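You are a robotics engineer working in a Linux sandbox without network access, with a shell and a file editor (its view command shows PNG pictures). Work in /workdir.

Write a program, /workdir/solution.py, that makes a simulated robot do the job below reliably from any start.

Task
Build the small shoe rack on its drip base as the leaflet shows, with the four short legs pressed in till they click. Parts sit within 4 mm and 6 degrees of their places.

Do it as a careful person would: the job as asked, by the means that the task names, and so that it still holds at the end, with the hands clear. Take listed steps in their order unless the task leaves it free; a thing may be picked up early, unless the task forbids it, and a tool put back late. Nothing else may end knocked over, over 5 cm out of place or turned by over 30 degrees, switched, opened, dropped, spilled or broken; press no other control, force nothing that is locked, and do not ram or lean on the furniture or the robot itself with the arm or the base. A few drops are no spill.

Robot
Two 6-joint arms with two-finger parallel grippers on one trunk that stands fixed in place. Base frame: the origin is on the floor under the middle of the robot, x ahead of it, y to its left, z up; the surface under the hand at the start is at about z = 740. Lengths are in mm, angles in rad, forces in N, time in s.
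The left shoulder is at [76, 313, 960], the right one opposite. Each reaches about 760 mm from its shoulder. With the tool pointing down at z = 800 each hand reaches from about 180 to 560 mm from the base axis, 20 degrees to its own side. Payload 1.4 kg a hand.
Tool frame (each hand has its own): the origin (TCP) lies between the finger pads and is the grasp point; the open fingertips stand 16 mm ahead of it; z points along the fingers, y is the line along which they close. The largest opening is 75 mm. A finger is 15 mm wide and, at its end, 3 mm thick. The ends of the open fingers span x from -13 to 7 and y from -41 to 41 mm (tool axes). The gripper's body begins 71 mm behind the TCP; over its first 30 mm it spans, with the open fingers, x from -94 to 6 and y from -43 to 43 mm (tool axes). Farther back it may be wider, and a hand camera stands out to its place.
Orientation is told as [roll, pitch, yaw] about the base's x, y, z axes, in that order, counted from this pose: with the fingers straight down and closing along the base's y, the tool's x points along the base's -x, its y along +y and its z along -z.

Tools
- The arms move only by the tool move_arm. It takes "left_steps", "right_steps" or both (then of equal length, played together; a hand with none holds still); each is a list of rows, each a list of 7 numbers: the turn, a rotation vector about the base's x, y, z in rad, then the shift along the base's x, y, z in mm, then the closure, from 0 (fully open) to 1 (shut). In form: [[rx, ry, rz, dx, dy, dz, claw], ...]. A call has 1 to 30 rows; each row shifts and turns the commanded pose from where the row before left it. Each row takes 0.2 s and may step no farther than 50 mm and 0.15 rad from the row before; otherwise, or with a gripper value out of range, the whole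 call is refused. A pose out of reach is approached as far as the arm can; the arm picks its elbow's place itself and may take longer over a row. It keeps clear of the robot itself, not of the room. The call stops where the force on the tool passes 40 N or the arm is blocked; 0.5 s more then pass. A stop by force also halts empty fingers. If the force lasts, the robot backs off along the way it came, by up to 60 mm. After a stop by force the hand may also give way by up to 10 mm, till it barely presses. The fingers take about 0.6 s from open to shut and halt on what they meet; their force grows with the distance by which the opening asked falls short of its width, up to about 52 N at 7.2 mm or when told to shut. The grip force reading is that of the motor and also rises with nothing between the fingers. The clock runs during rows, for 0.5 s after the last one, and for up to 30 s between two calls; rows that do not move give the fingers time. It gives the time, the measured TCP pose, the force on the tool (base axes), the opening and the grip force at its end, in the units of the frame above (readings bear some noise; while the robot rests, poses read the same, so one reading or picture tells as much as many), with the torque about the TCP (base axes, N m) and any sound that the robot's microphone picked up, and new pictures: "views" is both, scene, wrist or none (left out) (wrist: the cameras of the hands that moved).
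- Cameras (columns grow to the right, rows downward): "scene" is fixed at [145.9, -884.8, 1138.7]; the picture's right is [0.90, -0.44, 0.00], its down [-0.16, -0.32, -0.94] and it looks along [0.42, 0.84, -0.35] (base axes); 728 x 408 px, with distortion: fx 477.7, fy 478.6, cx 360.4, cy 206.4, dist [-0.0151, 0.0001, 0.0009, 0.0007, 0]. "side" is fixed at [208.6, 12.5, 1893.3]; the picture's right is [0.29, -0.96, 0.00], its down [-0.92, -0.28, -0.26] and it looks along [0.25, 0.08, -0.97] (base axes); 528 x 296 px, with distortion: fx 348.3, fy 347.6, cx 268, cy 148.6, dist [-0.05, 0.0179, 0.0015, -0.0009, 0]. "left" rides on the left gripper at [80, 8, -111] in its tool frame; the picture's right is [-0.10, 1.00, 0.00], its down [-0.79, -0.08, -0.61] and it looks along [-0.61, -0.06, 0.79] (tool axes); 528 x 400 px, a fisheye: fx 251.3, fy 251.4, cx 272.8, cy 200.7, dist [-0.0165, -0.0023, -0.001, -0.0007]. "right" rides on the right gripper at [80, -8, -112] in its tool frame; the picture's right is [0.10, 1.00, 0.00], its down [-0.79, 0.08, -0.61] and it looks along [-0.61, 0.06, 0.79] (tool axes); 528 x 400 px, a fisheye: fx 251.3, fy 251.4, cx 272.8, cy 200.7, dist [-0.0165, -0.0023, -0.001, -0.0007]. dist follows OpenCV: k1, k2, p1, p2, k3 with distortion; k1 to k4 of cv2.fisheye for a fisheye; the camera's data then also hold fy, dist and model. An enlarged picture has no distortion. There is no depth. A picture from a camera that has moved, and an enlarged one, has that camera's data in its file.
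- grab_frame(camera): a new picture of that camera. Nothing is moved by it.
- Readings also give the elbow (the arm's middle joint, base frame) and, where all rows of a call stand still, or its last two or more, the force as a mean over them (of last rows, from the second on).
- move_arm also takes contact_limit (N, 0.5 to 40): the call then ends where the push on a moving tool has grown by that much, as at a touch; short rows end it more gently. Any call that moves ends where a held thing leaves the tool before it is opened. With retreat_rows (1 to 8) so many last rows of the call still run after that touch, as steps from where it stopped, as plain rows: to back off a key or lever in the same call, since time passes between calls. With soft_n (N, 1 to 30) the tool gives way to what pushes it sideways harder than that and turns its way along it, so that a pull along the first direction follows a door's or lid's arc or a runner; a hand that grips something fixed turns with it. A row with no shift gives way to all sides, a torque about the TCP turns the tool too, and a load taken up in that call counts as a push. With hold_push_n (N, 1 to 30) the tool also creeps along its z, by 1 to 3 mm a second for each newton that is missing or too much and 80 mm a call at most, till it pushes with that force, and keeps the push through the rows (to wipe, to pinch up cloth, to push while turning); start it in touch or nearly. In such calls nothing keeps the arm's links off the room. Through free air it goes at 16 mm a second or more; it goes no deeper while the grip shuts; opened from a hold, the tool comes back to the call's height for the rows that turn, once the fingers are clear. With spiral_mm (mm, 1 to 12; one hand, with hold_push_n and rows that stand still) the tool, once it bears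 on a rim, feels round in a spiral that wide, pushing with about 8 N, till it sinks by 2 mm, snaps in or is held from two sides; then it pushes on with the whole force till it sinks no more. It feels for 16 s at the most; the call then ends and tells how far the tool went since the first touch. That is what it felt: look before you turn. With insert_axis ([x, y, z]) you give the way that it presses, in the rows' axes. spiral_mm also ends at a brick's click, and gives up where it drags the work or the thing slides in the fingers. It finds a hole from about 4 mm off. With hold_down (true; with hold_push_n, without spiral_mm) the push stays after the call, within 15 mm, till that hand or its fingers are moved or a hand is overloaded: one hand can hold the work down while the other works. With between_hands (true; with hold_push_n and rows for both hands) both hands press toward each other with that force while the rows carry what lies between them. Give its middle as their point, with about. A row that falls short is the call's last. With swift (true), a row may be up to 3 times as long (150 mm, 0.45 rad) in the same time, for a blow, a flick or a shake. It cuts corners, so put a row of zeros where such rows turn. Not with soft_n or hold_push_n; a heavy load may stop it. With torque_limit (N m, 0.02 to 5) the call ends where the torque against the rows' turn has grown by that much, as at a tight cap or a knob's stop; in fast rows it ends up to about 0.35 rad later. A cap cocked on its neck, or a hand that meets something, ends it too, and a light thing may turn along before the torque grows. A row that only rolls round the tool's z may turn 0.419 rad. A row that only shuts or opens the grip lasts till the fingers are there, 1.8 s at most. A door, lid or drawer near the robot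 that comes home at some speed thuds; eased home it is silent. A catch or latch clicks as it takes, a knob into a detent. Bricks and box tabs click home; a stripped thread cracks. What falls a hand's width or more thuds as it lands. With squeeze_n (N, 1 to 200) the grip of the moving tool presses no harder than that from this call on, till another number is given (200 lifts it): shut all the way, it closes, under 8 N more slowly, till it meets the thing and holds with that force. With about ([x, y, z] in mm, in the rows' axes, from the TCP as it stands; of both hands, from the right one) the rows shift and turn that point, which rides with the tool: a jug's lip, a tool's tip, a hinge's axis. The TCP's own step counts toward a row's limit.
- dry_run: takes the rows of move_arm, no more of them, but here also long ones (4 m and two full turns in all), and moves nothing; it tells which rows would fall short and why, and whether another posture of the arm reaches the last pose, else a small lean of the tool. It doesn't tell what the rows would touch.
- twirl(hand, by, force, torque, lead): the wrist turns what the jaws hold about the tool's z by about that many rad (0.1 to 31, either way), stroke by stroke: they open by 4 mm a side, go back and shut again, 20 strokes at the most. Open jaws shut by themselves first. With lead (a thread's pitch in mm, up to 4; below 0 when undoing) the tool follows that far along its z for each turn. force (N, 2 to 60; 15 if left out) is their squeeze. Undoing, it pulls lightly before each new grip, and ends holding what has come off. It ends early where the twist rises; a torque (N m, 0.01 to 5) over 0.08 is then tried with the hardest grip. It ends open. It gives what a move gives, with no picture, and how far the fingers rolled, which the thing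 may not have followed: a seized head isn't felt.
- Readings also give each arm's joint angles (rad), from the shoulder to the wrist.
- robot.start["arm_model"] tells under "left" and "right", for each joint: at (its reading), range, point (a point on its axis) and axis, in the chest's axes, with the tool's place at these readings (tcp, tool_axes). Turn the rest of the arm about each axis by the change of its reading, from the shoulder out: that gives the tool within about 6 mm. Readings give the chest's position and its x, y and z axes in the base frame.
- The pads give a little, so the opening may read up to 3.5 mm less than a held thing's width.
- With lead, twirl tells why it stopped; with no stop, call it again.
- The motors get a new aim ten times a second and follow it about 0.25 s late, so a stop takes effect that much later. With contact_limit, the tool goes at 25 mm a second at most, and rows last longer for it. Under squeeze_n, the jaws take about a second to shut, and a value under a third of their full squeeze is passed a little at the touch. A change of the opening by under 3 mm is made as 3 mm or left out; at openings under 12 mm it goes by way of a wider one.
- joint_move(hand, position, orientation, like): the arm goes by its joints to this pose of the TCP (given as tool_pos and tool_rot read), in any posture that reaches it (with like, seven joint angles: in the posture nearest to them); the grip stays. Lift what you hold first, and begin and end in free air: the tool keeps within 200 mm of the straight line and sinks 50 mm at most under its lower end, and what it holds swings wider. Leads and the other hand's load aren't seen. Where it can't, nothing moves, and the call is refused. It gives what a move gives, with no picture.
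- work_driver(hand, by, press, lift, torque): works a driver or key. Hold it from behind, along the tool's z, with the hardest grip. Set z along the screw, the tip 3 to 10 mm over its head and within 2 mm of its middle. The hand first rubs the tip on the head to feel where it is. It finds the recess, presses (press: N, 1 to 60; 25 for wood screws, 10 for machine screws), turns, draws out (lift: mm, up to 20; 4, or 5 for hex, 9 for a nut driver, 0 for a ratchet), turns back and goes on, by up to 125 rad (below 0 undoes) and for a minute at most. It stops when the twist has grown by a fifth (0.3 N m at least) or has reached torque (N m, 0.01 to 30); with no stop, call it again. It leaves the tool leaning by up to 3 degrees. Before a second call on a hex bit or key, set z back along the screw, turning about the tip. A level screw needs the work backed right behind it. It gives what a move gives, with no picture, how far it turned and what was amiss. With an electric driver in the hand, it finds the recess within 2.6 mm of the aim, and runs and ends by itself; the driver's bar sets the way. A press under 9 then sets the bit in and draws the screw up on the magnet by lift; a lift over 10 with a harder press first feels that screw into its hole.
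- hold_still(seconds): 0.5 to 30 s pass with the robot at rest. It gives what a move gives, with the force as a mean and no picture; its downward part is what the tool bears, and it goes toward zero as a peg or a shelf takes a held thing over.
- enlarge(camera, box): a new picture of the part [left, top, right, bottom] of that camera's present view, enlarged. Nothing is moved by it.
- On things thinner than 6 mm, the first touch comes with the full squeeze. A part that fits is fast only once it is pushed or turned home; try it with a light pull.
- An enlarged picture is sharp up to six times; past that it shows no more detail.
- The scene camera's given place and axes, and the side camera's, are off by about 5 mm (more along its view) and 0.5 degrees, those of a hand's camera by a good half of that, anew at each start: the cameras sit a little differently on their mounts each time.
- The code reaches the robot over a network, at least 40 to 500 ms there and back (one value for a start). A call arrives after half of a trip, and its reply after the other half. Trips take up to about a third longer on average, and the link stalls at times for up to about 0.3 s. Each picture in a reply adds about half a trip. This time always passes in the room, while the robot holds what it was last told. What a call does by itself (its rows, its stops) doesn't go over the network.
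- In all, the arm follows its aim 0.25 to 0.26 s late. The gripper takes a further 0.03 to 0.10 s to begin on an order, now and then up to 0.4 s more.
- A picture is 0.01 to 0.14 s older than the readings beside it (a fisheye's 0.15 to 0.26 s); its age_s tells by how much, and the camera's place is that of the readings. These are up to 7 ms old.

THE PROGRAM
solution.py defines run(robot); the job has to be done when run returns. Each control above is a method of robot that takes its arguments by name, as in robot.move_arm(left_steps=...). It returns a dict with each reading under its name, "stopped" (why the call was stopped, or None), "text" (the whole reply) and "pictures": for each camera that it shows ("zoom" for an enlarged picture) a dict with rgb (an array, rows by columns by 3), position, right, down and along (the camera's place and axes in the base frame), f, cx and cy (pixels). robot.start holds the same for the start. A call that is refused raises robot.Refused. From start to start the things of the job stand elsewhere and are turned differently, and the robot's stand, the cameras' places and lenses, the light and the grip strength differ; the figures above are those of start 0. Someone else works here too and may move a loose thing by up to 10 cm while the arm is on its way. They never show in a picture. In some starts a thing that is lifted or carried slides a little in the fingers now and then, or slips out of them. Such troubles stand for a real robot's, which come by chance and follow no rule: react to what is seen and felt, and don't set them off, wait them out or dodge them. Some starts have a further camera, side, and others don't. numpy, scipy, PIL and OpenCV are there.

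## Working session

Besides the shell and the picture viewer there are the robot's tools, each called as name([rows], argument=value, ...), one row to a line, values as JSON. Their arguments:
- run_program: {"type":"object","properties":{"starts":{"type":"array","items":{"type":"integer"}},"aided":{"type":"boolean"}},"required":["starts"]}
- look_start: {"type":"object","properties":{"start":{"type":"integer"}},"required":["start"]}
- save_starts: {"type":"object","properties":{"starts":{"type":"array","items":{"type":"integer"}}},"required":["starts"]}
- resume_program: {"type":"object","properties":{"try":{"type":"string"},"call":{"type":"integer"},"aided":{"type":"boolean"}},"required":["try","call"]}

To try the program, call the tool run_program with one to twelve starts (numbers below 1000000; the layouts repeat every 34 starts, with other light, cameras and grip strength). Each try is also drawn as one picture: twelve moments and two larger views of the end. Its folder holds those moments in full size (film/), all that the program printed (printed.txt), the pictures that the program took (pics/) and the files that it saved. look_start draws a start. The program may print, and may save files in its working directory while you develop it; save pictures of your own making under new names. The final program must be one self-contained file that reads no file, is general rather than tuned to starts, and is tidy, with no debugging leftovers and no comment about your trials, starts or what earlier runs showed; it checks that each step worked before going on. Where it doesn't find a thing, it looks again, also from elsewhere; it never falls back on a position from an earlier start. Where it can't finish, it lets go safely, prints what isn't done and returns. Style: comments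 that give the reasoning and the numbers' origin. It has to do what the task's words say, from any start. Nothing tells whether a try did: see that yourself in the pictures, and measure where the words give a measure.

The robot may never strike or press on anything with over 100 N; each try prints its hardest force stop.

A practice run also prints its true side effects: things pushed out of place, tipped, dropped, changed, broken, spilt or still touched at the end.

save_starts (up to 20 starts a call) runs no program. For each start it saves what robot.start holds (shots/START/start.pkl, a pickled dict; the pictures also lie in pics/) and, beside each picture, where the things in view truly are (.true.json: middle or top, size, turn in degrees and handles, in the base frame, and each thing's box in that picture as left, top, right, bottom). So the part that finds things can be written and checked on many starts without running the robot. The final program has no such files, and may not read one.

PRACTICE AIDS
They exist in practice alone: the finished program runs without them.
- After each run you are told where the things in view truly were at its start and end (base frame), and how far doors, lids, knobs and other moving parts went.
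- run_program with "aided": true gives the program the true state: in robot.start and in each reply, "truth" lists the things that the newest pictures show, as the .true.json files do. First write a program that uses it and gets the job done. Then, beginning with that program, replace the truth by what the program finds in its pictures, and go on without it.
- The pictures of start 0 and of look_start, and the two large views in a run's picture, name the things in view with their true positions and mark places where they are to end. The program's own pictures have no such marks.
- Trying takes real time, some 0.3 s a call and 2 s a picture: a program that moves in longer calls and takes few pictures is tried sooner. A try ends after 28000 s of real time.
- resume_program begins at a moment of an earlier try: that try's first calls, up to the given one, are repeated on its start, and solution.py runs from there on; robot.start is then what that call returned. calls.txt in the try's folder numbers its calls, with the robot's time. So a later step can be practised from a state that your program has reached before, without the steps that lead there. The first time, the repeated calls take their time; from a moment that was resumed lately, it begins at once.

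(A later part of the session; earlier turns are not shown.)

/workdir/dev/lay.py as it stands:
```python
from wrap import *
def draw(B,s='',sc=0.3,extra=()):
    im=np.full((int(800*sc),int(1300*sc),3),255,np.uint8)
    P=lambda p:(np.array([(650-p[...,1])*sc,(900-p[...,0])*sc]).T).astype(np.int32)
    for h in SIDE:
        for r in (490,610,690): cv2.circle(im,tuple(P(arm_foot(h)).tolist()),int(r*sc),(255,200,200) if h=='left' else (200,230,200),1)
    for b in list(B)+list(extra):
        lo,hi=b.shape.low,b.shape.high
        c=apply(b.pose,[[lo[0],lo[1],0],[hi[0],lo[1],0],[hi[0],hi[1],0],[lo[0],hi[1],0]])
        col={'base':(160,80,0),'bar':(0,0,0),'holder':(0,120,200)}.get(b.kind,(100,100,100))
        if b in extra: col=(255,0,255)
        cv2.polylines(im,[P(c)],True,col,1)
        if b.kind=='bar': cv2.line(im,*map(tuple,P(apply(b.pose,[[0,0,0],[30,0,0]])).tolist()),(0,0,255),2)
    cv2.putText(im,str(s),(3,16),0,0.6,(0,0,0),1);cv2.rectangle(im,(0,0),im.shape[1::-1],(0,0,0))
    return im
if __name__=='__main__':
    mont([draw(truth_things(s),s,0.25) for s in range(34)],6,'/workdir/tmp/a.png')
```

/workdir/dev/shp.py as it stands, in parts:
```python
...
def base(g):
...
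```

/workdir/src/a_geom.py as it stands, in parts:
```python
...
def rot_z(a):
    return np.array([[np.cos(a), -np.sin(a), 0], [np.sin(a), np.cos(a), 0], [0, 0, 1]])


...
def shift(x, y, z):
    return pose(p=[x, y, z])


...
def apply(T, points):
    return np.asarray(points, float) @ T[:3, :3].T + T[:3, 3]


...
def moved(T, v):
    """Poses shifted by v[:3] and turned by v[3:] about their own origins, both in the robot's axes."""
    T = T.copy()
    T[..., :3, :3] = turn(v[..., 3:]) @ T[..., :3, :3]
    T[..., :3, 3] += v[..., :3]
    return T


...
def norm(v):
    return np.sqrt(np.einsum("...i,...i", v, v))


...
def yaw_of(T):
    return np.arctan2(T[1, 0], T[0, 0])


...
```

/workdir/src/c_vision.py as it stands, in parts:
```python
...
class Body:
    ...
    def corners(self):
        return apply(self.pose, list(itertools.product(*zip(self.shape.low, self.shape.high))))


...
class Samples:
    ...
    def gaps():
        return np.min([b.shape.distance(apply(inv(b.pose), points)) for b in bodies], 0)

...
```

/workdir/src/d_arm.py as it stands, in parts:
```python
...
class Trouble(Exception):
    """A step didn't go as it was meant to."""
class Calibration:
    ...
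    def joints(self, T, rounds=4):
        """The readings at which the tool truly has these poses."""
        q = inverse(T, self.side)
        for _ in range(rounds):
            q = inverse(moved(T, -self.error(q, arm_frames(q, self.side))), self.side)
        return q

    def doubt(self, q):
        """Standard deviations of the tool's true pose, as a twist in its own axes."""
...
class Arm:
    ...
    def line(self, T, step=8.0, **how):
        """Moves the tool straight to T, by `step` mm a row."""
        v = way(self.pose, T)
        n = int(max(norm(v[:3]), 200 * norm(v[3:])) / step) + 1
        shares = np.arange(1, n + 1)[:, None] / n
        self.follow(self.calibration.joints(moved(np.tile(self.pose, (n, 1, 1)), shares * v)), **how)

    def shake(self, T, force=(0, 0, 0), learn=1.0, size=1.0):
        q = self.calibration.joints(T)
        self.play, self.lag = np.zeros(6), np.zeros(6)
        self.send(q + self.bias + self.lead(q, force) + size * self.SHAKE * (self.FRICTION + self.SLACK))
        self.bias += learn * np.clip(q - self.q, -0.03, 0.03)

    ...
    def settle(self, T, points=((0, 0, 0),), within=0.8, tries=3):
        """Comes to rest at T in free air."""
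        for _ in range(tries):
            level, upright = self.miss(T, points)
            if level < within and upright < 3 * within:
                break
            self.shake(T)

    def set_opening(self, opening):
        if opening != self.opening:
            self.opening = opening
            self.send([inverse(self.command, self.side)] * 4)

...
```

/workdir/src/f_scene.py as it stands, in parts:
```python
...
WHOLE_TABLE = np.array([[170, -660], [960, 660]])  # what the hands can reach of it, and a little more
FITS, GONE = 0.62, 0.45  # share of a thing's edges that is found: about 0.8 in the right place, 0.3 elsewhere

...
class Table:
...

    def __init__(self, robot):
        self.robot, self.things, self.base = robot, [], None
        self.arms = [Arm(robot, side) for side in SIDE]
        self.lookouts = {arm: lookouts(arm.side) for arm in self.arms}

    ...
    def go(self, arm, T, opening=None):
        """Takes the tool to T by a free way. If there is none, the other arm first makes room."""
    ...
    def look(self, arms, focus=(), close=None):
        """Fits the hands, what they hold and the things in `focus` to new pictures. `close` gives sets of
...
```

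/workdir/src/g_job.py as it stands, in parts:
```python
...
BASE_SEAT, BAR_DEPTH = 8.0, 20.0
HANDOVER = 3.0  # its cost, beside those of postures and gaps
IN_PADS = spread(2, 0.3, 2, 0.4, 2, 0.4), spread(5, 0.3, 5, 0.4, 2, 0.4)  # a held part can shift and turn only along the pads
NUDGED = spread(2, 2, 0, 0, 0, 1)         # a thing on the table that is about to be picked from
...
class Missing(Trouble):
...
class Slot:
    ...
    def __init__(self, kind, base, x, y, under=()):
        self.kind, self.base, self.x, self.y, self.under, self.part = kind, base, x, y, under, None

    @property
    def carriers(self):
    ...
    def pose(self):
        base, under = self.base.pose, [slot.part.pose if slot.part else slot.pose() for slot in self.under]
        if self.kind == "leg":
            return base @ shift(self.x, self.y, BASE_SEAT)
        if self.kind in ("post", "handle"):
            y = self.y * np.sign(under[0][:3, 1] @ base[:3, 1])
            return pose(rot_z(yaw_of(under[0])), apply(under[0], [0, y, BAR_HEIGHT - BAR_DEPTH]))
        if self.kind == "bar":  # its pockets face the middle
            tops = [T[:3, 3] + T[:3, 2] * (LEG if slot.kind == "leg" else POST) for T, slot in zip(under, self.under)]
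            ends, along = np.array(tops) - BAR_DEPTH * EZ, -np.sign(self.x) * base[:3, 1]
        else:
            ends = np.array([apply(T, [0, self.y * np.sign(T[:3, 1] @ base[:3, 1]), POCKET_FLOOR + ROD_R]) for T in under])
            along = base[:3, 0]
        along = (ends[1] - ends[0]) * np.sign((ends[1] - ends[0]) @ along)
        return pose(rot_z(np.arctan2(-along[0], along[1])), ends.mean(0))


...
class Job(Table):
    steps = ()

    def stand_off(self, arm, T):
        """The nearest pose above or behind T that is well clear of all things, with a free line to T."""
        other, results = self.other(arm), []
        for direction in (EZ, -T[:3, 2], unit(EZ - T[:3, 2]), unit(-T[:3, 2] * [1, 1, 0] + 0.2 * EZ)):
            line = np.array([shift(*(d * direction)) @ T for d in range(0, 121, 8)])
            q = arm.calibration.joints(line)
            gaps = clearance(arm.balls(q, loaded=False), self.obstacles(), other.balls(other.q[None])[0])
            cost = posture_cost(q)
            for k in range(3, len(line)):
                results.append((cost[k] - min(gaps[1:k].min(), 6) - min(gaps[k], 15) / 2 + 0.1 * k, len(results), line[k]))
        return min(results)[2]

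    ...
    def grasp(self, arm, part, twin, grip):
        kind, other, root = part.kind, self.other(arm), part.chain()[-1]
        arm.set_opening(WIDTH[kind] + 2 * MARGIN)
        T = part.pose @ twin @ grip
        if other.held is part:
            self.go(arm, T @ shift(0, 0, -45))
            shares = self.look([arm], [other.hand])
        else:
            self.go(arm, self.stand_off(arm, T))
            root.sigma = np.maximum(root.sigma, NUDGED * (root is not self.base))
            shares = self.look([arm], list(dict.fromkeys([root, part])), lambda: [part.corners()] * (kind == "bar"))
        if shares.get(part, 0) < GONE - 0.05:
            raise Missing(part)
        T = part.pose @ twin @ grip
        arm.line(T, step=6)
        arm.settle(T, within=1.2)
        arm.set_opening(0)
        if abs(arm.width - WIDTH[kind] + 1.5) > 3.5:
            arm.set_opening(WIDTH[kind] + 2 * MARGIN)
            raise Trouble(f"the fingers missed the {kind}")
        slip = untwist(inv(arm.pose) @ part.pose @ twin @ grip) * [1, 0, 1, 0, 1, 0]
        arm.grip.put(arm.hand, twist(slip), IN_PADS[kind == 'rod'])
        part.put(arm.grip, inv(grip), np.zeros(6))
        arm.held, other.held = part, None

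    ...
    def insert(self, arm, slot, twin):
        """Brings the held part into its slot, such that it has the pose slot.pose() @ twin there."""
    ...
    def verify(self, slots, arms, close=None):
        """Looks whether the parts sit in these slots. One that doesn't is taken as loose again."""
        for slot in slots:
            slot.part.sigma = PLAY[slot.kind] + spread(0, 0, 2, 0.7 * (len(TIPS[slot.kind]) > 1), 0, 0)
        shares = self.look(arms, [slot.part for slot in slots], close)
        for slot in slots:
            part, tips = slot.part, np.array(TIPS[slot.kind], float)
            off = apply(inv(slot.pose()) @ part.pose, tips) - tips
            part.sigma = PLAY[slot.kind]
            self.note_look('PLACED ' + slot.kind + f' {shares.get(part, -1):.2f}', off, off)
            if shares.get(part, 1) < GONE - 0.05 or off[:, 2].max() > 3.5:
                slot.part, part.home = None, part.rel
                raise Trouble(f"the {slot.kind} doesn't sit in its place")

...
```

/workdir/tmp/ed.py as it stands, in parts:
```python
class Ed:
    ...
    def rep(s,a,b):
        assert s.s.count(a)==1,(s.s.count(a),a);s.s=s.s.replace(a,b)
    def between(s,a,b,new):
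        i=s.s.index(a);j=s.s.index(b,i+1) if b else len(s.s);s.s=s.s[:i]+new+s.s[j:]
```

```bash
cd /workdir; cat tmp/bench.out; ps aux | grep -E "bench|python" | head; cat dev/hooks.py dev/stub_job.py dev/wrap.py dev/dbg.py; cat dev/runbench.sh
```

```text
agent     6281  0.0  0.1   5260  4252 ?        S    00:48   0:00 /bin/bash dev/runbench.sh new 024_start1 024_start15 024_start25 024_start7
agent     6399  0.0  0.0   4320  2672 ?        S    00:49   0:00 grep -E bench|python
import os
os.environ['OMP_NUM_THREADS']=os.environ['OPENBLAS_NUM_THREADS']='1'
from wrap import *
import re
cv2.setNumThreads(1)
S=dict(n=0,calls=0,t=0,pics=0)
class Spy:
    def __init__(s,r): s.r=r;s.start=r.start;s.Refused=r.Refused
    def __getattr__(s,k):
        def f(**kw):
            S['calls']+=1;r=getattr(s.r,k)(**kw);S['pics']+=len(r.get('pictures') or {})
            if 'time' in r: S['t']=r['time']
            odd=[l for l in r['text'].split('\n') if not re.match(r'(time|left|right|chest|stops so|truth|picture|\s*$)',l)]
            if odd and k=='move_arm': print(f"   [{S['calls']}] !!",' | '.join(odd)[:400])
            return r
        return f
def hook(cls,name):
    def deco(g):
        f=getattr(cls,name);setattr(cls,name,lambda self,*a,**k:g(f,self,*a,**k))
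    return deco
V=[]
@hook(Table,'picture')
def _(f,self,arm,points=None):
    v=f(self,arm,points);V.append(v);return v
def fmt(v): return '['+' '.join(f'{x:.1f}' for x in v)+']'
def record(self,**more):
    S['n']+=1;os.makedirs('ov',exist_ok=True);idx={b:i for i,b in enumerate(self.things)}
    pickle.dump(dict(arms=[dict(side=a.side,hand=a.pose,eye=a.eye.rel,width=a.width,q=a.q,held=idx.get(a.held),grip=a.grip.rel,sigma=a.hand.sigma,looks=list(a.calibration.looks)) for a in self.arms],
        things=[(b.kind,b.pose,idx.get(b.parent),b.sigma) for b in self.things],pics=[(int(v.eye is self.arms[1].eye),{**v.lens,'rgb':cv2.imencode('.png',v.lens['rgb'])[1]}) for v in V],**more),open(f"ov/{S['n']:03d}.pkl",'wb'))
    for i,v in enumerate(V): cv2.imwrite(f"ov/{S['n']:03d}_{i}.jpg",overlay(v,self.things,1.5 if v.model else 1.1),[cv2.IMWRITE_JPEG_QUALITY,90])
    V.clear()
@hook(Table,'look')
def _(f,self,arms,focus=(),*a,**k):
    P=[x.pose.copy() for x in arms];before={b:b.pose.copy() for b in list(focus)+[self.base]};t0=time.process_time()
    r=f(self,arms,focus,*a,**k);n=len(V);record(self,before=P)
    print(f"  [{S['calls']}] look{S['n']} x{n}",*[x.side[0]+fmt(way(T,x.pose)*D6) for x,T in zip(arms,P)],' '.join(f"{b.kind}:{r.get(b,-1):.2f}{fmt(untwist(inv(T)@b.pose)*D6)}" for b,T in before.items()),
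          *[f"held {r.get(x.held,-1):.2f}{fmt(untwist(x.grip.rel)*D6)}" for x in self.arms if x.held],f'{time.process_time()-t0:.1f}s',flush=True)
    return r
@hook(Table,'go_look')
def _(f,self,*a,**k):
    arm=f(self,*a,**k);S['P']=arm.pose.copy();return arm
@hook(Table,'fit')
def _(f,self,arms,*a,**k):
    r=f(self,arms,*a,**k);P=S.pop('P',None)
    if P is not None:
        record(self,before=[P]);print(f"  [{S['calls']}] scout{S['n']}",arms[0].side[0],fmt(way(P,arms[0].pose)*D6),'known',[b.kind for b in self.roots()],f'cpu {time.process_time():.0f}',flush=True)
    return r
@hook(Table,'confirm')
def _(f,self,family,T,*a):
    print('  lead',family[0].kind,T[:2,3].round(),f'{yaw_of(T)/DEG:.0f}');return f(self,family,T,*a)
Table.note_find=lambda self,b,score,hit,total,worst:print(f"      find {b.kind} {score if isinstance(score,str) else round(float(score),2)} {b.pose[:2,3].round()} {yaw_of(b.pose)/DEG:.0f} hit {hit:.0f}/{total:.0f} worst {worst:.2f}")
def compare(job):
    T=[b for b in truth_things(start_number()) if b.parent is None]
    for b in job.things:
        if b.parent is None and b.kind in('base','bar','holder','rest','leaflet'):
            t=min((t for t in T if t.kind==b.kind),key=lambda t:norm(t.pose[:3,3]-b.pose[:3,3]));print('   vs truth',b.kind,fmt((b.pose-t.pose)[:2,3]),f'{wrap(yaw_of(b.pose)-yaw_of(t.pose),np.pi if b.kind in("base","rest") else 2*np.pi)/DEG:.1f}')
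@hook(Arm,'line')
def _(f,self,T,*a,**k):
    f(self,T,*a,**k);r=self.reply
    print(f"    [{S['calls']}] line {self.side[0]}",fmt(T[:3,3]),'err',fmt(way(T,self.pose)*D6),'F',np.round(r[self.side+'_ft_force'],0),k.get('force',''))
@hook(Arm,'shake')
def _(f,self,T,*a,**k):
    f(self,T,*a,**k);r=self.reply
    print(f"    [{S['calls']}] shake {self.side[0]}",fmt(T[:3,3]),'err',fmt(way(T,self.pose)*D6),'F',np.round(r[self.side+'_ft_force'],0),a)
@hook(Arm,'set_opening')
def _(f,self,o):
    P=self.pose.copy();f(self,o);print(f"    [{S['calls']}] open {self.side[0]} {o:.0f} -> {self.width}",fmt(way(P,self.pose)*D6))
@hook(Table,'go')
def _(f,self,arm,T,*a,**k):
    f(self,arm,T,*a,**k);print(f"    [{S['calls']}] go {arm.side[0]}",fmt(T[:3,3]),'err',fmt(way(T,arm.pose)*D6),'q',arm.q,'t',S['t'])
def start_number(): return int(os.getcwd().split('start')[-1])
def checkpoint(job):
    os.makedirs('ck',exist_ok=True)
    r=job.robot;keep=[(a,a.reply,a.view) for a in job.arms];job.__dict__.pop('views',None);lo=job.lookouts
    job.robot=job.lookouts=None
    for a in job.arms: a.robot=None;a.reply={k:x for k,x in a.reply.items() if k!='pictures'};a.view=View(a.view.lens,a.eye)
    pickle.dump((job,S),open(f"ck/{S['calls']:04d}_{S['t']:.1f}.pkl",'wb'))
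    job.robot=r;job.lookouts=lo
    for a,rep,v in keep: a.robot=r;a.reply=rep;a.view=v
    print(f"CHECKPOINT call {S['calls']} t {S['t']} pics {S['pics']} cpu {time.process_time():.0f}",flush=True)
def restore(robot):
    t=robot.start['time']
    if not t: return None
    f=sorted(glob.glob(f'/workdir/runs/*_start{start_number()}/ck/*_{t:.1f}.pkl'))[-1];print('RESTORE',f)
    job,s=pickle.load(open(f,'rb'));S.update(s);job.robot=Spy(robot);job.lookouts={a:lookouts(a.side) for a in job.arms}
    for a in job.arms: a.robot=job.robot
    for b in job.things:
        if b.kind in SHAPES: b.shape=SHAPES[b.kind]
    return job
@hook(Job,'fill')
def _(f,self,*a,**k):
    checkpoint(self);return f(self,*a,**k)
import sys;sys.path.insert(0,'/workdir/dev')
from hooks import *
def run(robot):
    try:
        job=restore(robot)
        if job is None:
            job=Job(Spy(robot));job.survey();compare(job)
        job.build();msg='DONE'
    except Exception as e: traceback.print_exc(file=sys.stdout);msg=repr(e)
    print(' '*2600+msg)
from dbg import *
import json, traceback
def truth_things(s):
    T={}
    for f in glob.glob(f'/workdir/shots/{s%34}/pics/*.true.json'):
        for t in json.load(open(f))['things']: T[(t['name'],tuple(t['centre']))]=t
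    T=list(T.values());B=[];mk=lambda k,p,T,sg=None:B.append(Body(k,SHAPES[k],p,T,sg)) or B[-1]
    get=lambda n:[t for t in T if t['name']==n]
    t=get('drip base')[0];mk('base',None,on_table(*t['centre'][:2],t['yaw']*DEG),STANDING)
    for t in get('side bar'): mk('bar',None,on_table(*t['centre'][:2],t['yaw']*DEG),STANDING)
    P=np.array([t['centre'][:2] for t in get('long post')]);h=np.array(get('hoop handle')[0]['centre'][:2]);d=unit(P.mean(0)-h)
    H=mk('holder',None,on_table(*(P.mean(0)-90*d),np.arctan2(d[1],d[0])),STANDING);x,y,a=pickle.load(open('/workdir/dev/leaflets.pkl','rb'))[s%34];mk('card',mk('leaflet',None,on_table(x,y,a*DEG),STANDING),pose(rot_y(29.7*DEG),[0,0,46]))
    for y in np.linspace(-70,70,4):
        mk('leg',H,shift(-90,y,6),spread(.3,.3,0,1,1,0));mk('post',H,shift(90,y,6),spread(.3,.3,0,1,1,0))
    for x in (-35,30): mk('handle',H,shift(x,0,6),spread(.5,.5,0,0,1,.3))
    R=get('shelf rod');c=np.mean([t['centre'] for t in R],0);rest=mk('rest',None,on_table(*c[:2],R[0]['yaw']*DEG+np.pi/2),STANDING)
    for k in range(6): mk('rod',rest,shift((k-2.5)*38,0,23),spread(.5,1.5,0,0,0,.1))
    return B
def init_truth(job,s):
    job.things=truth_things(s);job.base=job.things[0]
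def gdesc(g):
    return f'{g[:3,3].round(0)} z{g[:3,2].round(2)}'
Job.note=lambda self,k,c,side,g,h:print(f'== {k} cost {c:.1f} {side} {gdesc(g)}', '' if h is None else (f'HANDOVER {gdesc(h[0])} {gdesc(h[2])}' if isinstance(h,tuple) and h else f'-> {h[:2,3].round(0)} {yaw_of(h)/DEG:.0f}' if not isinstance(h,tuple) else 'NONE'),flush=True)
Job.note_look=lambda self,k,a,b:print('    *',k,*[str(x.round(1)) for x in a],*(['->']+[str(x.round(1)) for x in b])*(not np.allclose(a,b)),flush=True)
import sys,glob,pickle,time,os
sys.path[:0]=['/workdir/tmp']
for _f in sorted(glob.glob('/workdir/src/[a-z]_*.py')): exec(compile(open(_f).read(),_f,'exec'))
from mont import mont
np.set_printoptions(precision=2,suppress=True,linewidth=170)
D6=np.array([1,1,1,1/DEG,1/DEG,1/DEG])
def overlay(view,bodies,scale=2,gamma=0.7):
    im=cv2.resize((255*(view.lens['rgb']/255.)**gamma).astype(np.uint8)[:,:,::-1],None,fx=scale,fy=scale,interpolation=cv2.INTER_CUBIC)
    bodies=[b for b in bodies if len(b.shape.edges)]
    if not bodies: return im
    s=Samples(view,bodies)
    for u,k in zip(s.pixels,s.owner): cv2.circle(im,tuple(((u*scale+(scale-1)/2)*16).astype(int)),14,[(0,0,255),(0,255,0),(255,0,255),(0,255,255),(255,255,0),(255,0,0)][k%6],-1,cv2.LINE_AA,4)
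    return im
#!/bin/bash
export OMP_NUM_THREADS=1 OPENBLAS_NUM_THREADS=1
t=$1; shift
for p in 0 1; do python3 dev/bench.py $t $p/2 "$@" > tmp/$t$p.txt 2>&1 & done; wait
cat tmp/$t?.txt | wc -l
cat tmp/$t?.txt | sort -k1,1 -k2,2n | grep -E "BAD|Error" | sed "s/^..._start//;s/[]',[]//g;s/ BAD.*//" | paste - - -
```

```bash
cd /workdir; export OMP_NUM_THREADS=1 OPENBLAS_NUM_THREADS=1; cat dev/paper.py; python3 dev/lay.py; ls runs | wc -l; grep -l -i -E "thud|left the tool|slid|slip" runs/*/printed.txt | head -20; grep -h -i -E "thud|left the tool|slip" runs/*/printed.txt | cut -c1-220 | sort | uniq -c | sort -rn | head
```

```text
from wrap import *
class Fake:
    Refused=KeyError
    def __init__(s,start):
        s.start=pickle.load(open(f'/workdir/shots/{start}/start.pkl','rb'));s.r={k:v for k,v in s.start.items() if k!='pictures'};s.T={h:read_pose(s.r,h) for h in SIDE};s.t=0;s.n=0
    def move_arm(s,**kw):
        for h in SIDE:
            for row in kw.get(h+'_steps',[]):
                s.T[h]=moved(s.T[h],np.r_[row[3:6],row[:3]]);s.t+=.2;w=75.5*(1-row[6])
                s.r[h+'_grip_width']=w if w>1 else max(getattr(s,'last',{}).get(h,0)-2*MARGIN-1,0)
                if w>1: s.last={**getattr(s,'last',{}),h:w}
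            s.r[h+'_tool_pos']=s.T[h][:3,3].copy();s.r[h+'_tool_rot']=Rotation.from_matrix(s.T[h][:3,:3]@DOWN).as_euler('xyz')
        s.t+=.7;s.n+=1
        return dict(s.r)
Arm.FRICTION=np.zeros(6);Arm.STIFFNESS=np.full(6,1e12)
Job.look=lambda self,arm,focus=(),close=():{b:1 for b in self.things}
W=[]
def insert(self,arm,slot,twin):
    part=arm.held;tool=lambda P:slot.pose()@P@twin@inv(arm.grip.rel@part.rel);kind=slot.kind
    self.go(arm,tool(raised(WAY_IN[kind][0],6)));pts=apply(slot.pose(),np.array(TIPS[kind])+[0,0,DEPTH[kind]+5])
    L=self.watch(arm,pts,[np.zeros(3)]);w=L[-1];r=pts-w.eye.pose[:3,3]
    seen=~hidden(w.eye.pose[:3,3],pts,self.screens(w,w.hand)())&(np.array([off_axis(w,p[None]) for p in pts])<.8)
    W.append(f"{kind[0]}:"+('-' if len(L)<2 else '/'.join(f"{n:.0f}@{np.arcsin(a)/DEG:.0f}" if v else 'x' for v,n,a in zip(seen,norm(r)/10,abs(np.cross(unit(r*[1,1,0]),unit((pts-arm.eye.pose[:3,3])*[1,1,0]))[:,2])))))
    arm.line(tool(np.eye(4)));slot.part=part;self.let_go(arm,slot.base,slot.pose(),PLAY[slot.kind])
Job.insert=insert
def rec(self,t): raise t
Job.recover=rec
if __name__=='__main__':
    starts=[int(a) for a in sys.argv[1:]] or range(34)
    for s in starts:
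        costs=[]
        if len(starts)>2: Job.note=lambda self,k,c,side,g,h:costs.append(f"{k[0]}{side[0].upper()}{'*' if h is not None else ''}{c:.0f}")
        R=Fake(s);job=Job(R);init_truth(job,s);t0=time.time()
        try: job.build();res='ok'
        except Trouble as e: res=str(e)
        print(s,' '.join(costs),res,f'{time.time()-t0:.0f}s sim {R.t:.0f} calls {R.n}',flush=True);print('      ',*W) if os.environ.get('W') else 0;W.clear()
55
runs/013_start8/printed.txt
runs/024_start1/printed.txt
runs/024_start15/printed.txt
runs/024_start25/printed.txt
runs/024_start7/printed.txt
```

View /workdir/tmp/a.png

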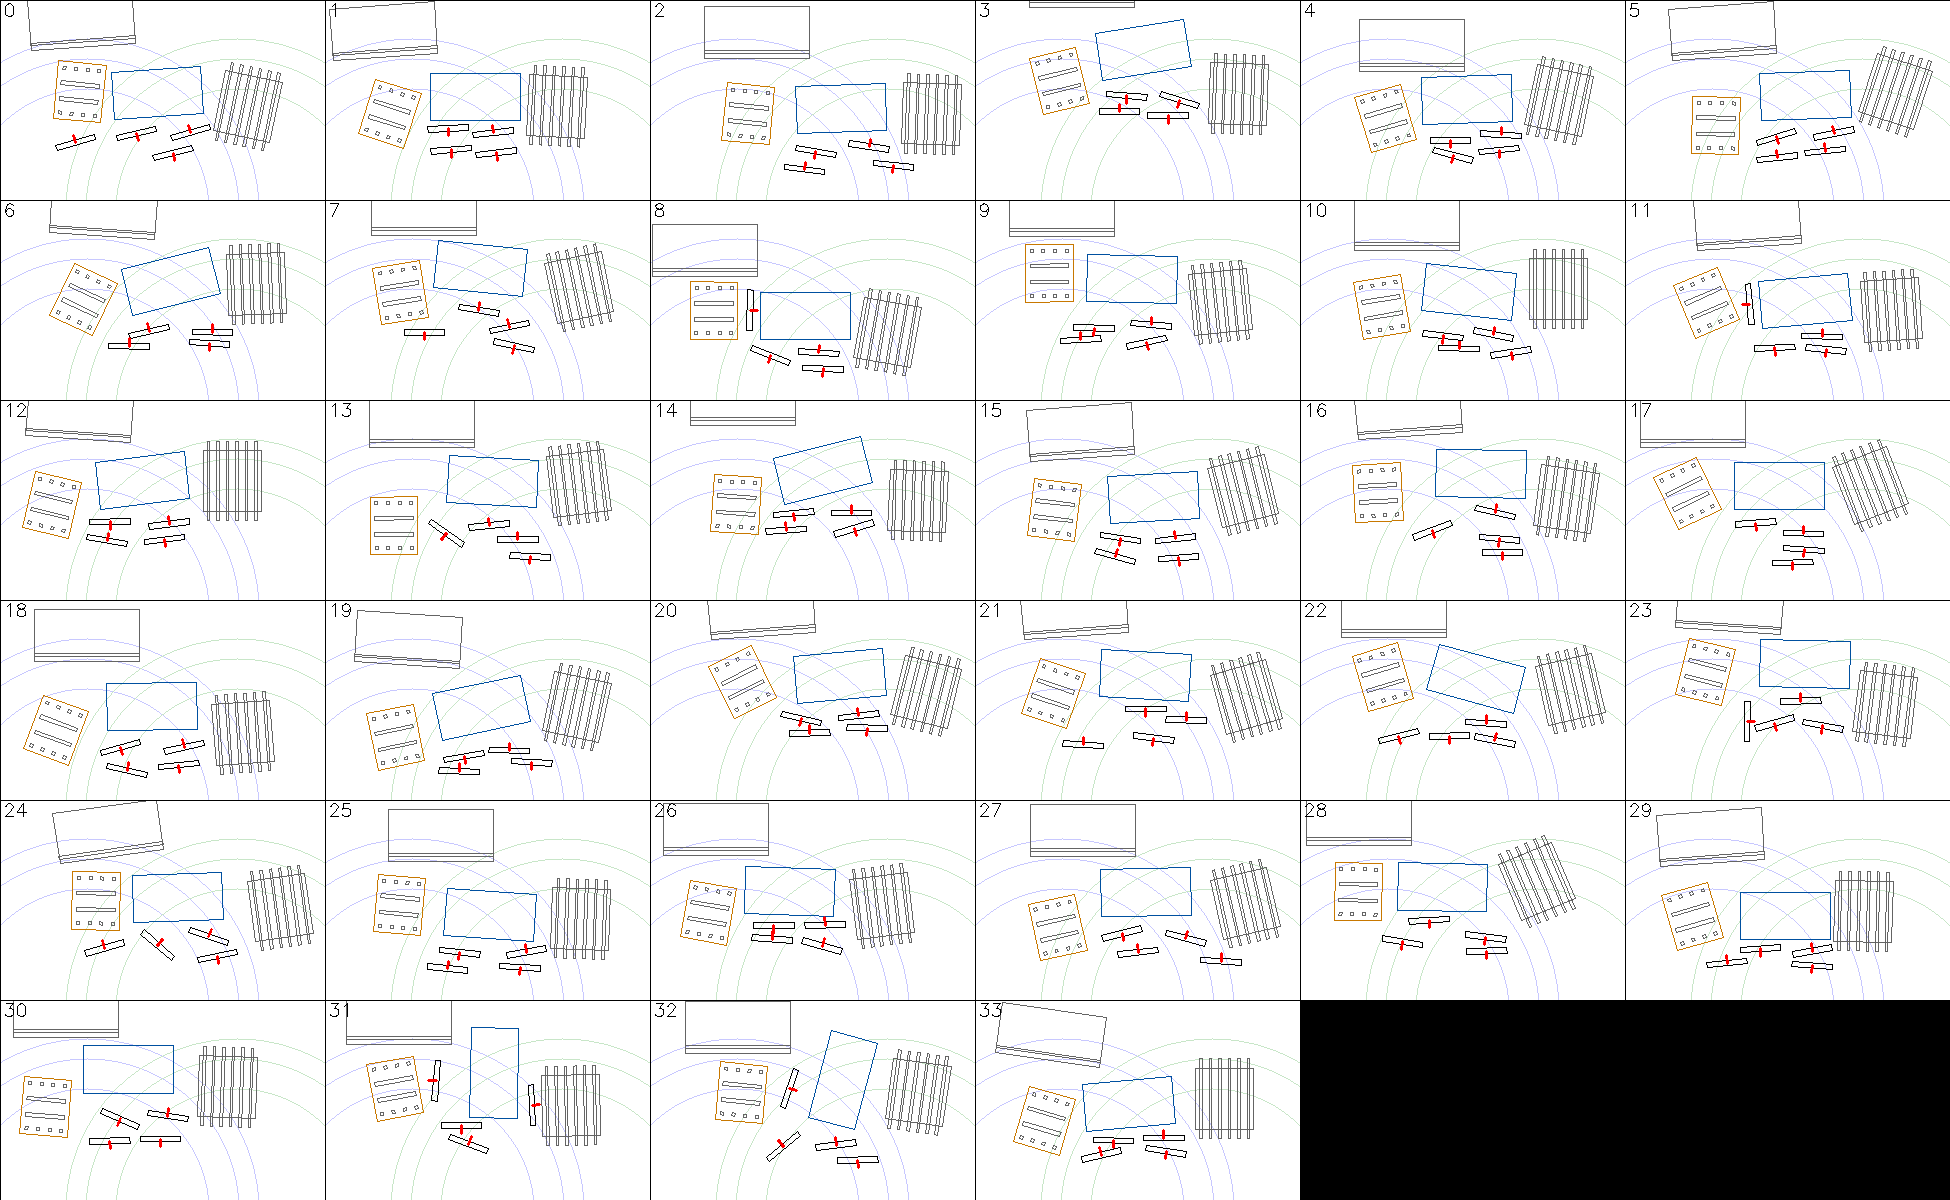

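```bash
cd /workdir; grep -h -i -E "slid" runs/*/printed.txt | cut -c1-260 | sed 's/\[[0-9]*\]//' | sort | uniq -c | sort -rn | head -8; echo; grep -h "!!" runs/*/printed.txt | sed 's/\[[0-9]*\]//; s/[0-9.]\+/N/g' | cut -c1-200 | sort | uniq -c | sort -rn | head -30; for d in runs/*/; do echo -n "$(basename $d):$(grep -c '^==' $d/printed.txt 2>/dev/null) "; done; cat tmp/new?.txt | wc -l
```

```text
      2       find grip slid [ 609. -120.] 175 hit 1/1 worst 0.00
      1 {'left': {'at': [0.24836, 0.19024, 0.0, 1.71531, 1.23796, 1.56207, 0.24504], 'range': [[-2.58309, 3.01942], [-1.53589, 2.05949], [0.0, 0.0], [0.03491, 3.05433], [-1.53589, 1.53589], [0.03491, 3.10669], [-2.05949, 2.05949]], 'point': [[60.0, 300.0, -40.9], [79.
      1       find grip slid [638. 185.] 175 hit 1/1 worst 0.00
      1       find grip slid [636. 185.] 174 hit 1/1 worst 0.00
      1       find grip slid [560. -54.] -78 hit 1/1 worst 0.00
      1       find grip slid [501.  97.] -177 hit 1/1 worst 0.00
      1       find grip slid [469.  38.] -76 hit 1/1 worst 0.00
      1       find grip slid [440. 146.] 177 hit 1/1 worst 0.00

     41     !! heard: snap
      9     !! the right forearm leant on something, up to N N
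      2     !! the right upper arm leant on something, up to N N
      2     !! stopped in row N (left hand): the arm was blocked; the commanded pose is now the measured one
      1     !! stopped in row N (right hand): the arm was blocked; the commanded pose is now the measured one
      1     !! stopped in row N (left hand): the force on the tool passed its limit at N N (the readings are from after the stop); the commanded pose is now the measured one
003_start7:0 004_start0:0 005_start0:0 006_start0:0 007_start18:0 007_start25:0 007_start8:0 008_start0:0 009_start0:0 010_start0:0 011_start8:1 012_start8:3 013_start8:0 014_start3:0 014_start8:0 015_start1:0 015_start15:0 015_start28:0 015_start4:0 015_start5:0 015_start7:0 016_start1:20 016_start15:16 016_start28:6 016_start4:6 016_start5:14 016_start7:2 017_start7:0 018_start7:0 019_start7:0 020_start1:0 020_start38:0 020_start5:0 022_start2:0 022_start23:0 022_start26:0 022_start3:0 022_start31:0 022_start8:0 023_start0:0 023_start10:0 023_start13:0 023_start17:0 023_start19:0 023_start2:0 023_start21:0 023_start26:0 023_start31:0 023_start32:0 023_start6:0 023_start8:0 024_start1:22 024_start15:12 024_start25:17 024_start7:24 35
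```

```bash
cd /workdir; cp -r src tmp/src_v5; cat tmp/ed.py; cat > tmp/e1.py <<'EOF'
import sys;sys.path.insert(0,'/workdir/tmp')
from ed import Ed
with Ed('src/d_arm.py') as e:
    e.rep('''    def shake(self, T, force''','''    def enter(self, T):
        """Moves straight to T between things, in two halves. Held back by one, it leaves the way it came."""
        start, bias = self.pose, self.bias.copy()
        for goal in (moved(start, way(start, T) / 2), T):
            self.line(goal, step=5)
            if norm(way(self.pose, goal)[:3]) > 10:  # in free air it ends within 5 mm
                self.bias = bias
                self.line(start, learn=0)
                raise Trouble(f"something is in the {self.side} hand's way")

    def shake(self, T, force''')
with Ed('src/f_scene.py') as e:
    e.rep("FITS, GONE = 0.62, 0.45  # share of a thing's edges that is found: about 0.8 in the right place, 0.3 elsewhere",
          "FITS, GONE = 0.57, 0.41  # share of a thing's edges that is found: about 0.7 in the right place, 0.2 elsewhere")
with Ed('src/g_job.py') as e:
    e.rep('''        self.kind, self.base, self.x, self.y, self.under, self.part = kind, base, x, y, under, None
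''','''        self.kind, self.base, self.x, self.y, self.under, self.part = kind, base, x, y, under, None
        self.z = under[0].z + RISE[under[0].kind] + ROD_R * (kind == "rod") if under else TABLE + BASE_SEAT
''')
    e.rep('''HANDOVER = 3.0''','''RISE = {"leg": LEG - BAR_DEPTH, "post": POST - BAR_DEPTH, "bar": POCKET_FLOOR}  # to the seat of the next part
HANDOVER = 3.0''')
    e.rep('''            return pose(rot_z(yaw_of(under[0])), apply(under[0], [0, y, BAR_HEIGHT - BAR_DEPTH]))''',
          '''            return pose(rot_z(yaw_of(under[0])), [*apply(under[0], [0, y, RISE["bar"]])[:2], self.z])''')
    e.rep('''            tops = [T[:3, 3] + T[:3, 2] * (LEG if slot.kind == "leg" else POST) for T, slot in zip(under, self.under)]
            ends, along = np.array(tops) - BAR_DEPTH * EZ, -np.sign(self.x) * base[:3, 1]''',
          '''            ends = np.array([apply(T, [0, 0, RISE[self.under[0].kind] + BAR_DEPTH]) for T in under])
            along = -np.sign(self.x) * base[:3, 1]''')
    e.rep('''along[1])), ends.mean(0))''','''along[1])), [*ends.mean(0)[:2], self.z])''')
    e.rep('''    steps = ()
''','''    def __init__(self, robot):
        super().__init__(robot)
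        self.steps, self.tried = [], []  # the slots, and the picks that were tried for the present one
''')
    e.rep('''        """The nearest pose above or behind T that is well clear of all things, with a free line to T."""
        other, results = self.other(arm), []
''','''        """The nearest pose above or behind T that is well clear of all things, with a free line to T.
        The less the arm is known there, the more room it keeps."""
        other, results = self.other(arm), []
        room = min(10 + 2.5 * norm(arm.calibration.doubt(arm.calibration.joints(T))[:3]), FAR)
''')
    e.rep("min(gaps[k], 15) / 2","min(gaps[k], room) / 2")
    e.between('''        arm.set_opening(WIDTH[kind] + 2 * MARGIN)
        T = part.pose @ twin @ grip
''','''        arm.set_opening(0)
''','''
        def goal():
            return part.pose @ twin @ grip

        def gate():
            return goal() @ shift(0, 0, -45) if other.held is part else self.stand_off(arm, goal())

        self.go(arm, gate(), opening=WIDTH[kind] + 2 * MARGIN)
        for _ in range(3):  # a look that corrects much has started far off, and is checked by another
            before = inv(arm.pose) @ goal()
            if other.held is part:
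                shares = self.look([arm], [other.hand])
            else:
                root.sigma = np.maximum(root.sigma, NUDGED * (root is not self.base))
                shares = self.look([arm], list(dict.fromkeys([root, part])), lambda: [part.corners()] * (kind == "bar"))
            if shares.get(part, 0) < GONE - 0.05:
                raise Missing(part)
            change, T = norm((inv(arm.pose) @ goal() - before)[:3, 3]), gate()
            arm.line(T, step=6)
            arm.settle(T, within=1.5, tries=2)
            if change < 7:
                break
        arm.enter(goal())
        arm.settle(goal(), within=1.2, tries=2)
''')
    e.rep('''        shares = self.look(arms, [slot.part for slot in slots], close)''',
          '''        shares = self.look(arms, list(dict.fromkeys(b for slot in slots for b in slot.carriers + [slot.part])), close)''')
EOF
python3 tmp/e1.py; sed -n 55,125p src/g_job.py
```

```text
class Ed:
    def __init__(s,f): s.f='/workdir/'+f;s.s=open(s.f).read()
    def __enter__(s): return s
    def __exit__(s,t,*a):
        if t is None: open(s.f,'w').write(s.s)
    def rep(s,a,b):
        assert s.s.count(a)==1,(s.s.count(a),a);s.s=s.s.replace(a,b)
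    def between(s,a,b,new):
        i=s.s.index(a);j=s.s.index(b,i+1) if b else len(s.s);s.s=s.s[:i]+new+s.s[j:]


def rack_slots(base):
    """All places, as the leaflet's steps 2 to 8."""
    ends, sides = (-SOCKET_X, SOCKET_X), (-SOCKET_Y, SOCKET_Y)
    pegs = [Slot("leg", base, x, y) for x in ends for y in sides]
    steps = [pegs]
    for tier in range(2):
        bars = [Slot("bar", base, x, 0, [peg for peg in pegs if peg.x == x]) for x in ends]
        rods = [Slot("rod", base, 0, y, bars) for y in (-POCKET_PITCH, 0, POCKET_PITCH)]
        pegs = [Slot("post", base, bar.x, y, [bar]) for bar in bars for y in sides]
        steps += [bars, rods, [Slot("handle", base, bar.x, 0, [bar]) for bar in bars] if tier else pegs]
    return steps


class Job(Table):
    def __init__(self, robot):
        super().__init__(robot)
        self.steps, self.tried = [], []  # the slots, and the picks that were tried for the present one

    def stand_off(self, arm, T):
        """The nearest pose above or behind T that is well clear of all things, with a free line to T.
        The less the arm is known there, the more room it keeps."""
        other, results = self.other(arm), []
        room = min(10 + 2.5 * norm(arm.calibration.doubt(arm.calibration.joints(T))[:3]), FAR)
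        for direction in (EZ, -T[:3, 2], unit(EZ - T[:3, 2]), unit(-T[:3, 2] * [1, 1, 0] + 0.2 * EZ)):
            line = np.array([shift(*(d * direction)) @ T for d in range(0, 121, 8)])
            q = arm.calibration.joints(line)
            gaps = clearance(arm.balls(q, loaded=False), self.obstacles(), other.balls(other.q[None])[0])
            cost = posture_cost(q)
            for k in range(3, len(line)):
                results.append((cost[k] - min(gaps[1:k].min(), 6) - min(gaps[k], room) / 2 + 0.1 * k, len(results), line[k]))
        return min(results)[2]

    # -- picking ---------------------------------------------------------------------------------
    def grasp(self, arm, part, twin, grip):
        kind, other, root = part.kind, self.other(arm), part.chain()[-1]

        def goal():
            return part.pose @ twin @ grip

        def gate():
            return goal() @ shift(0, 0, -45) if other.held is part else self.stand_off(arm, goal())

        self.go(arm, gate(), opening=WIDTH[kind] + 2 * MARGIN)
        for _ in range(3):  # a look that corrects much has started far off, and is checked by another
            before = inv(arm.pose) @ goal()
            if other.held is part:
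                shares = self.look([arm], [other.hand])
            else:
                root.sigma = np.maximum(root.sigma, NUDGED * (root is not self.base))
                shares = self.look([arm], list(dict.fromkeys([root, part])), lambda: [part.corners()] * (kind == "bar"))
            if shares.get(part, 0) < GONE - 0.05:
                raise Missing(part)
            change, T = norm((inv(arm.pose) @ goal() - before)[:3, 3]), gate()
            arm.line(T, step=6)
            arm.settle(T, within=1.5, tries=2)
            if change < 7:
                break
        arm.enter(goal())
        arm.settle(goal(), within=1.2, tries=2)
        arm.set_opening(0)
        if abs(arm.width - WIDTH[kind] + 1.5) > 3.5:
            arm.set_opening(WIDTH[kind] + 2 * MARGIN)
            raise Trouble(f"the fingers missed the {kind}")
        slip = untwist(inv(arm.pose) @ part.pose @ twin @ grip) * [1, 0, 1, 0, 1, 0]
        arm.grip.put(arm.hand, twist(slip), IN_PADS[kind == 'rod'])
        part.put(arm.grip, inv(grip), np.zeros(6))
        arm.held, other.held = part, None

    def let_go(self, arm, parent, place, sigma):
```

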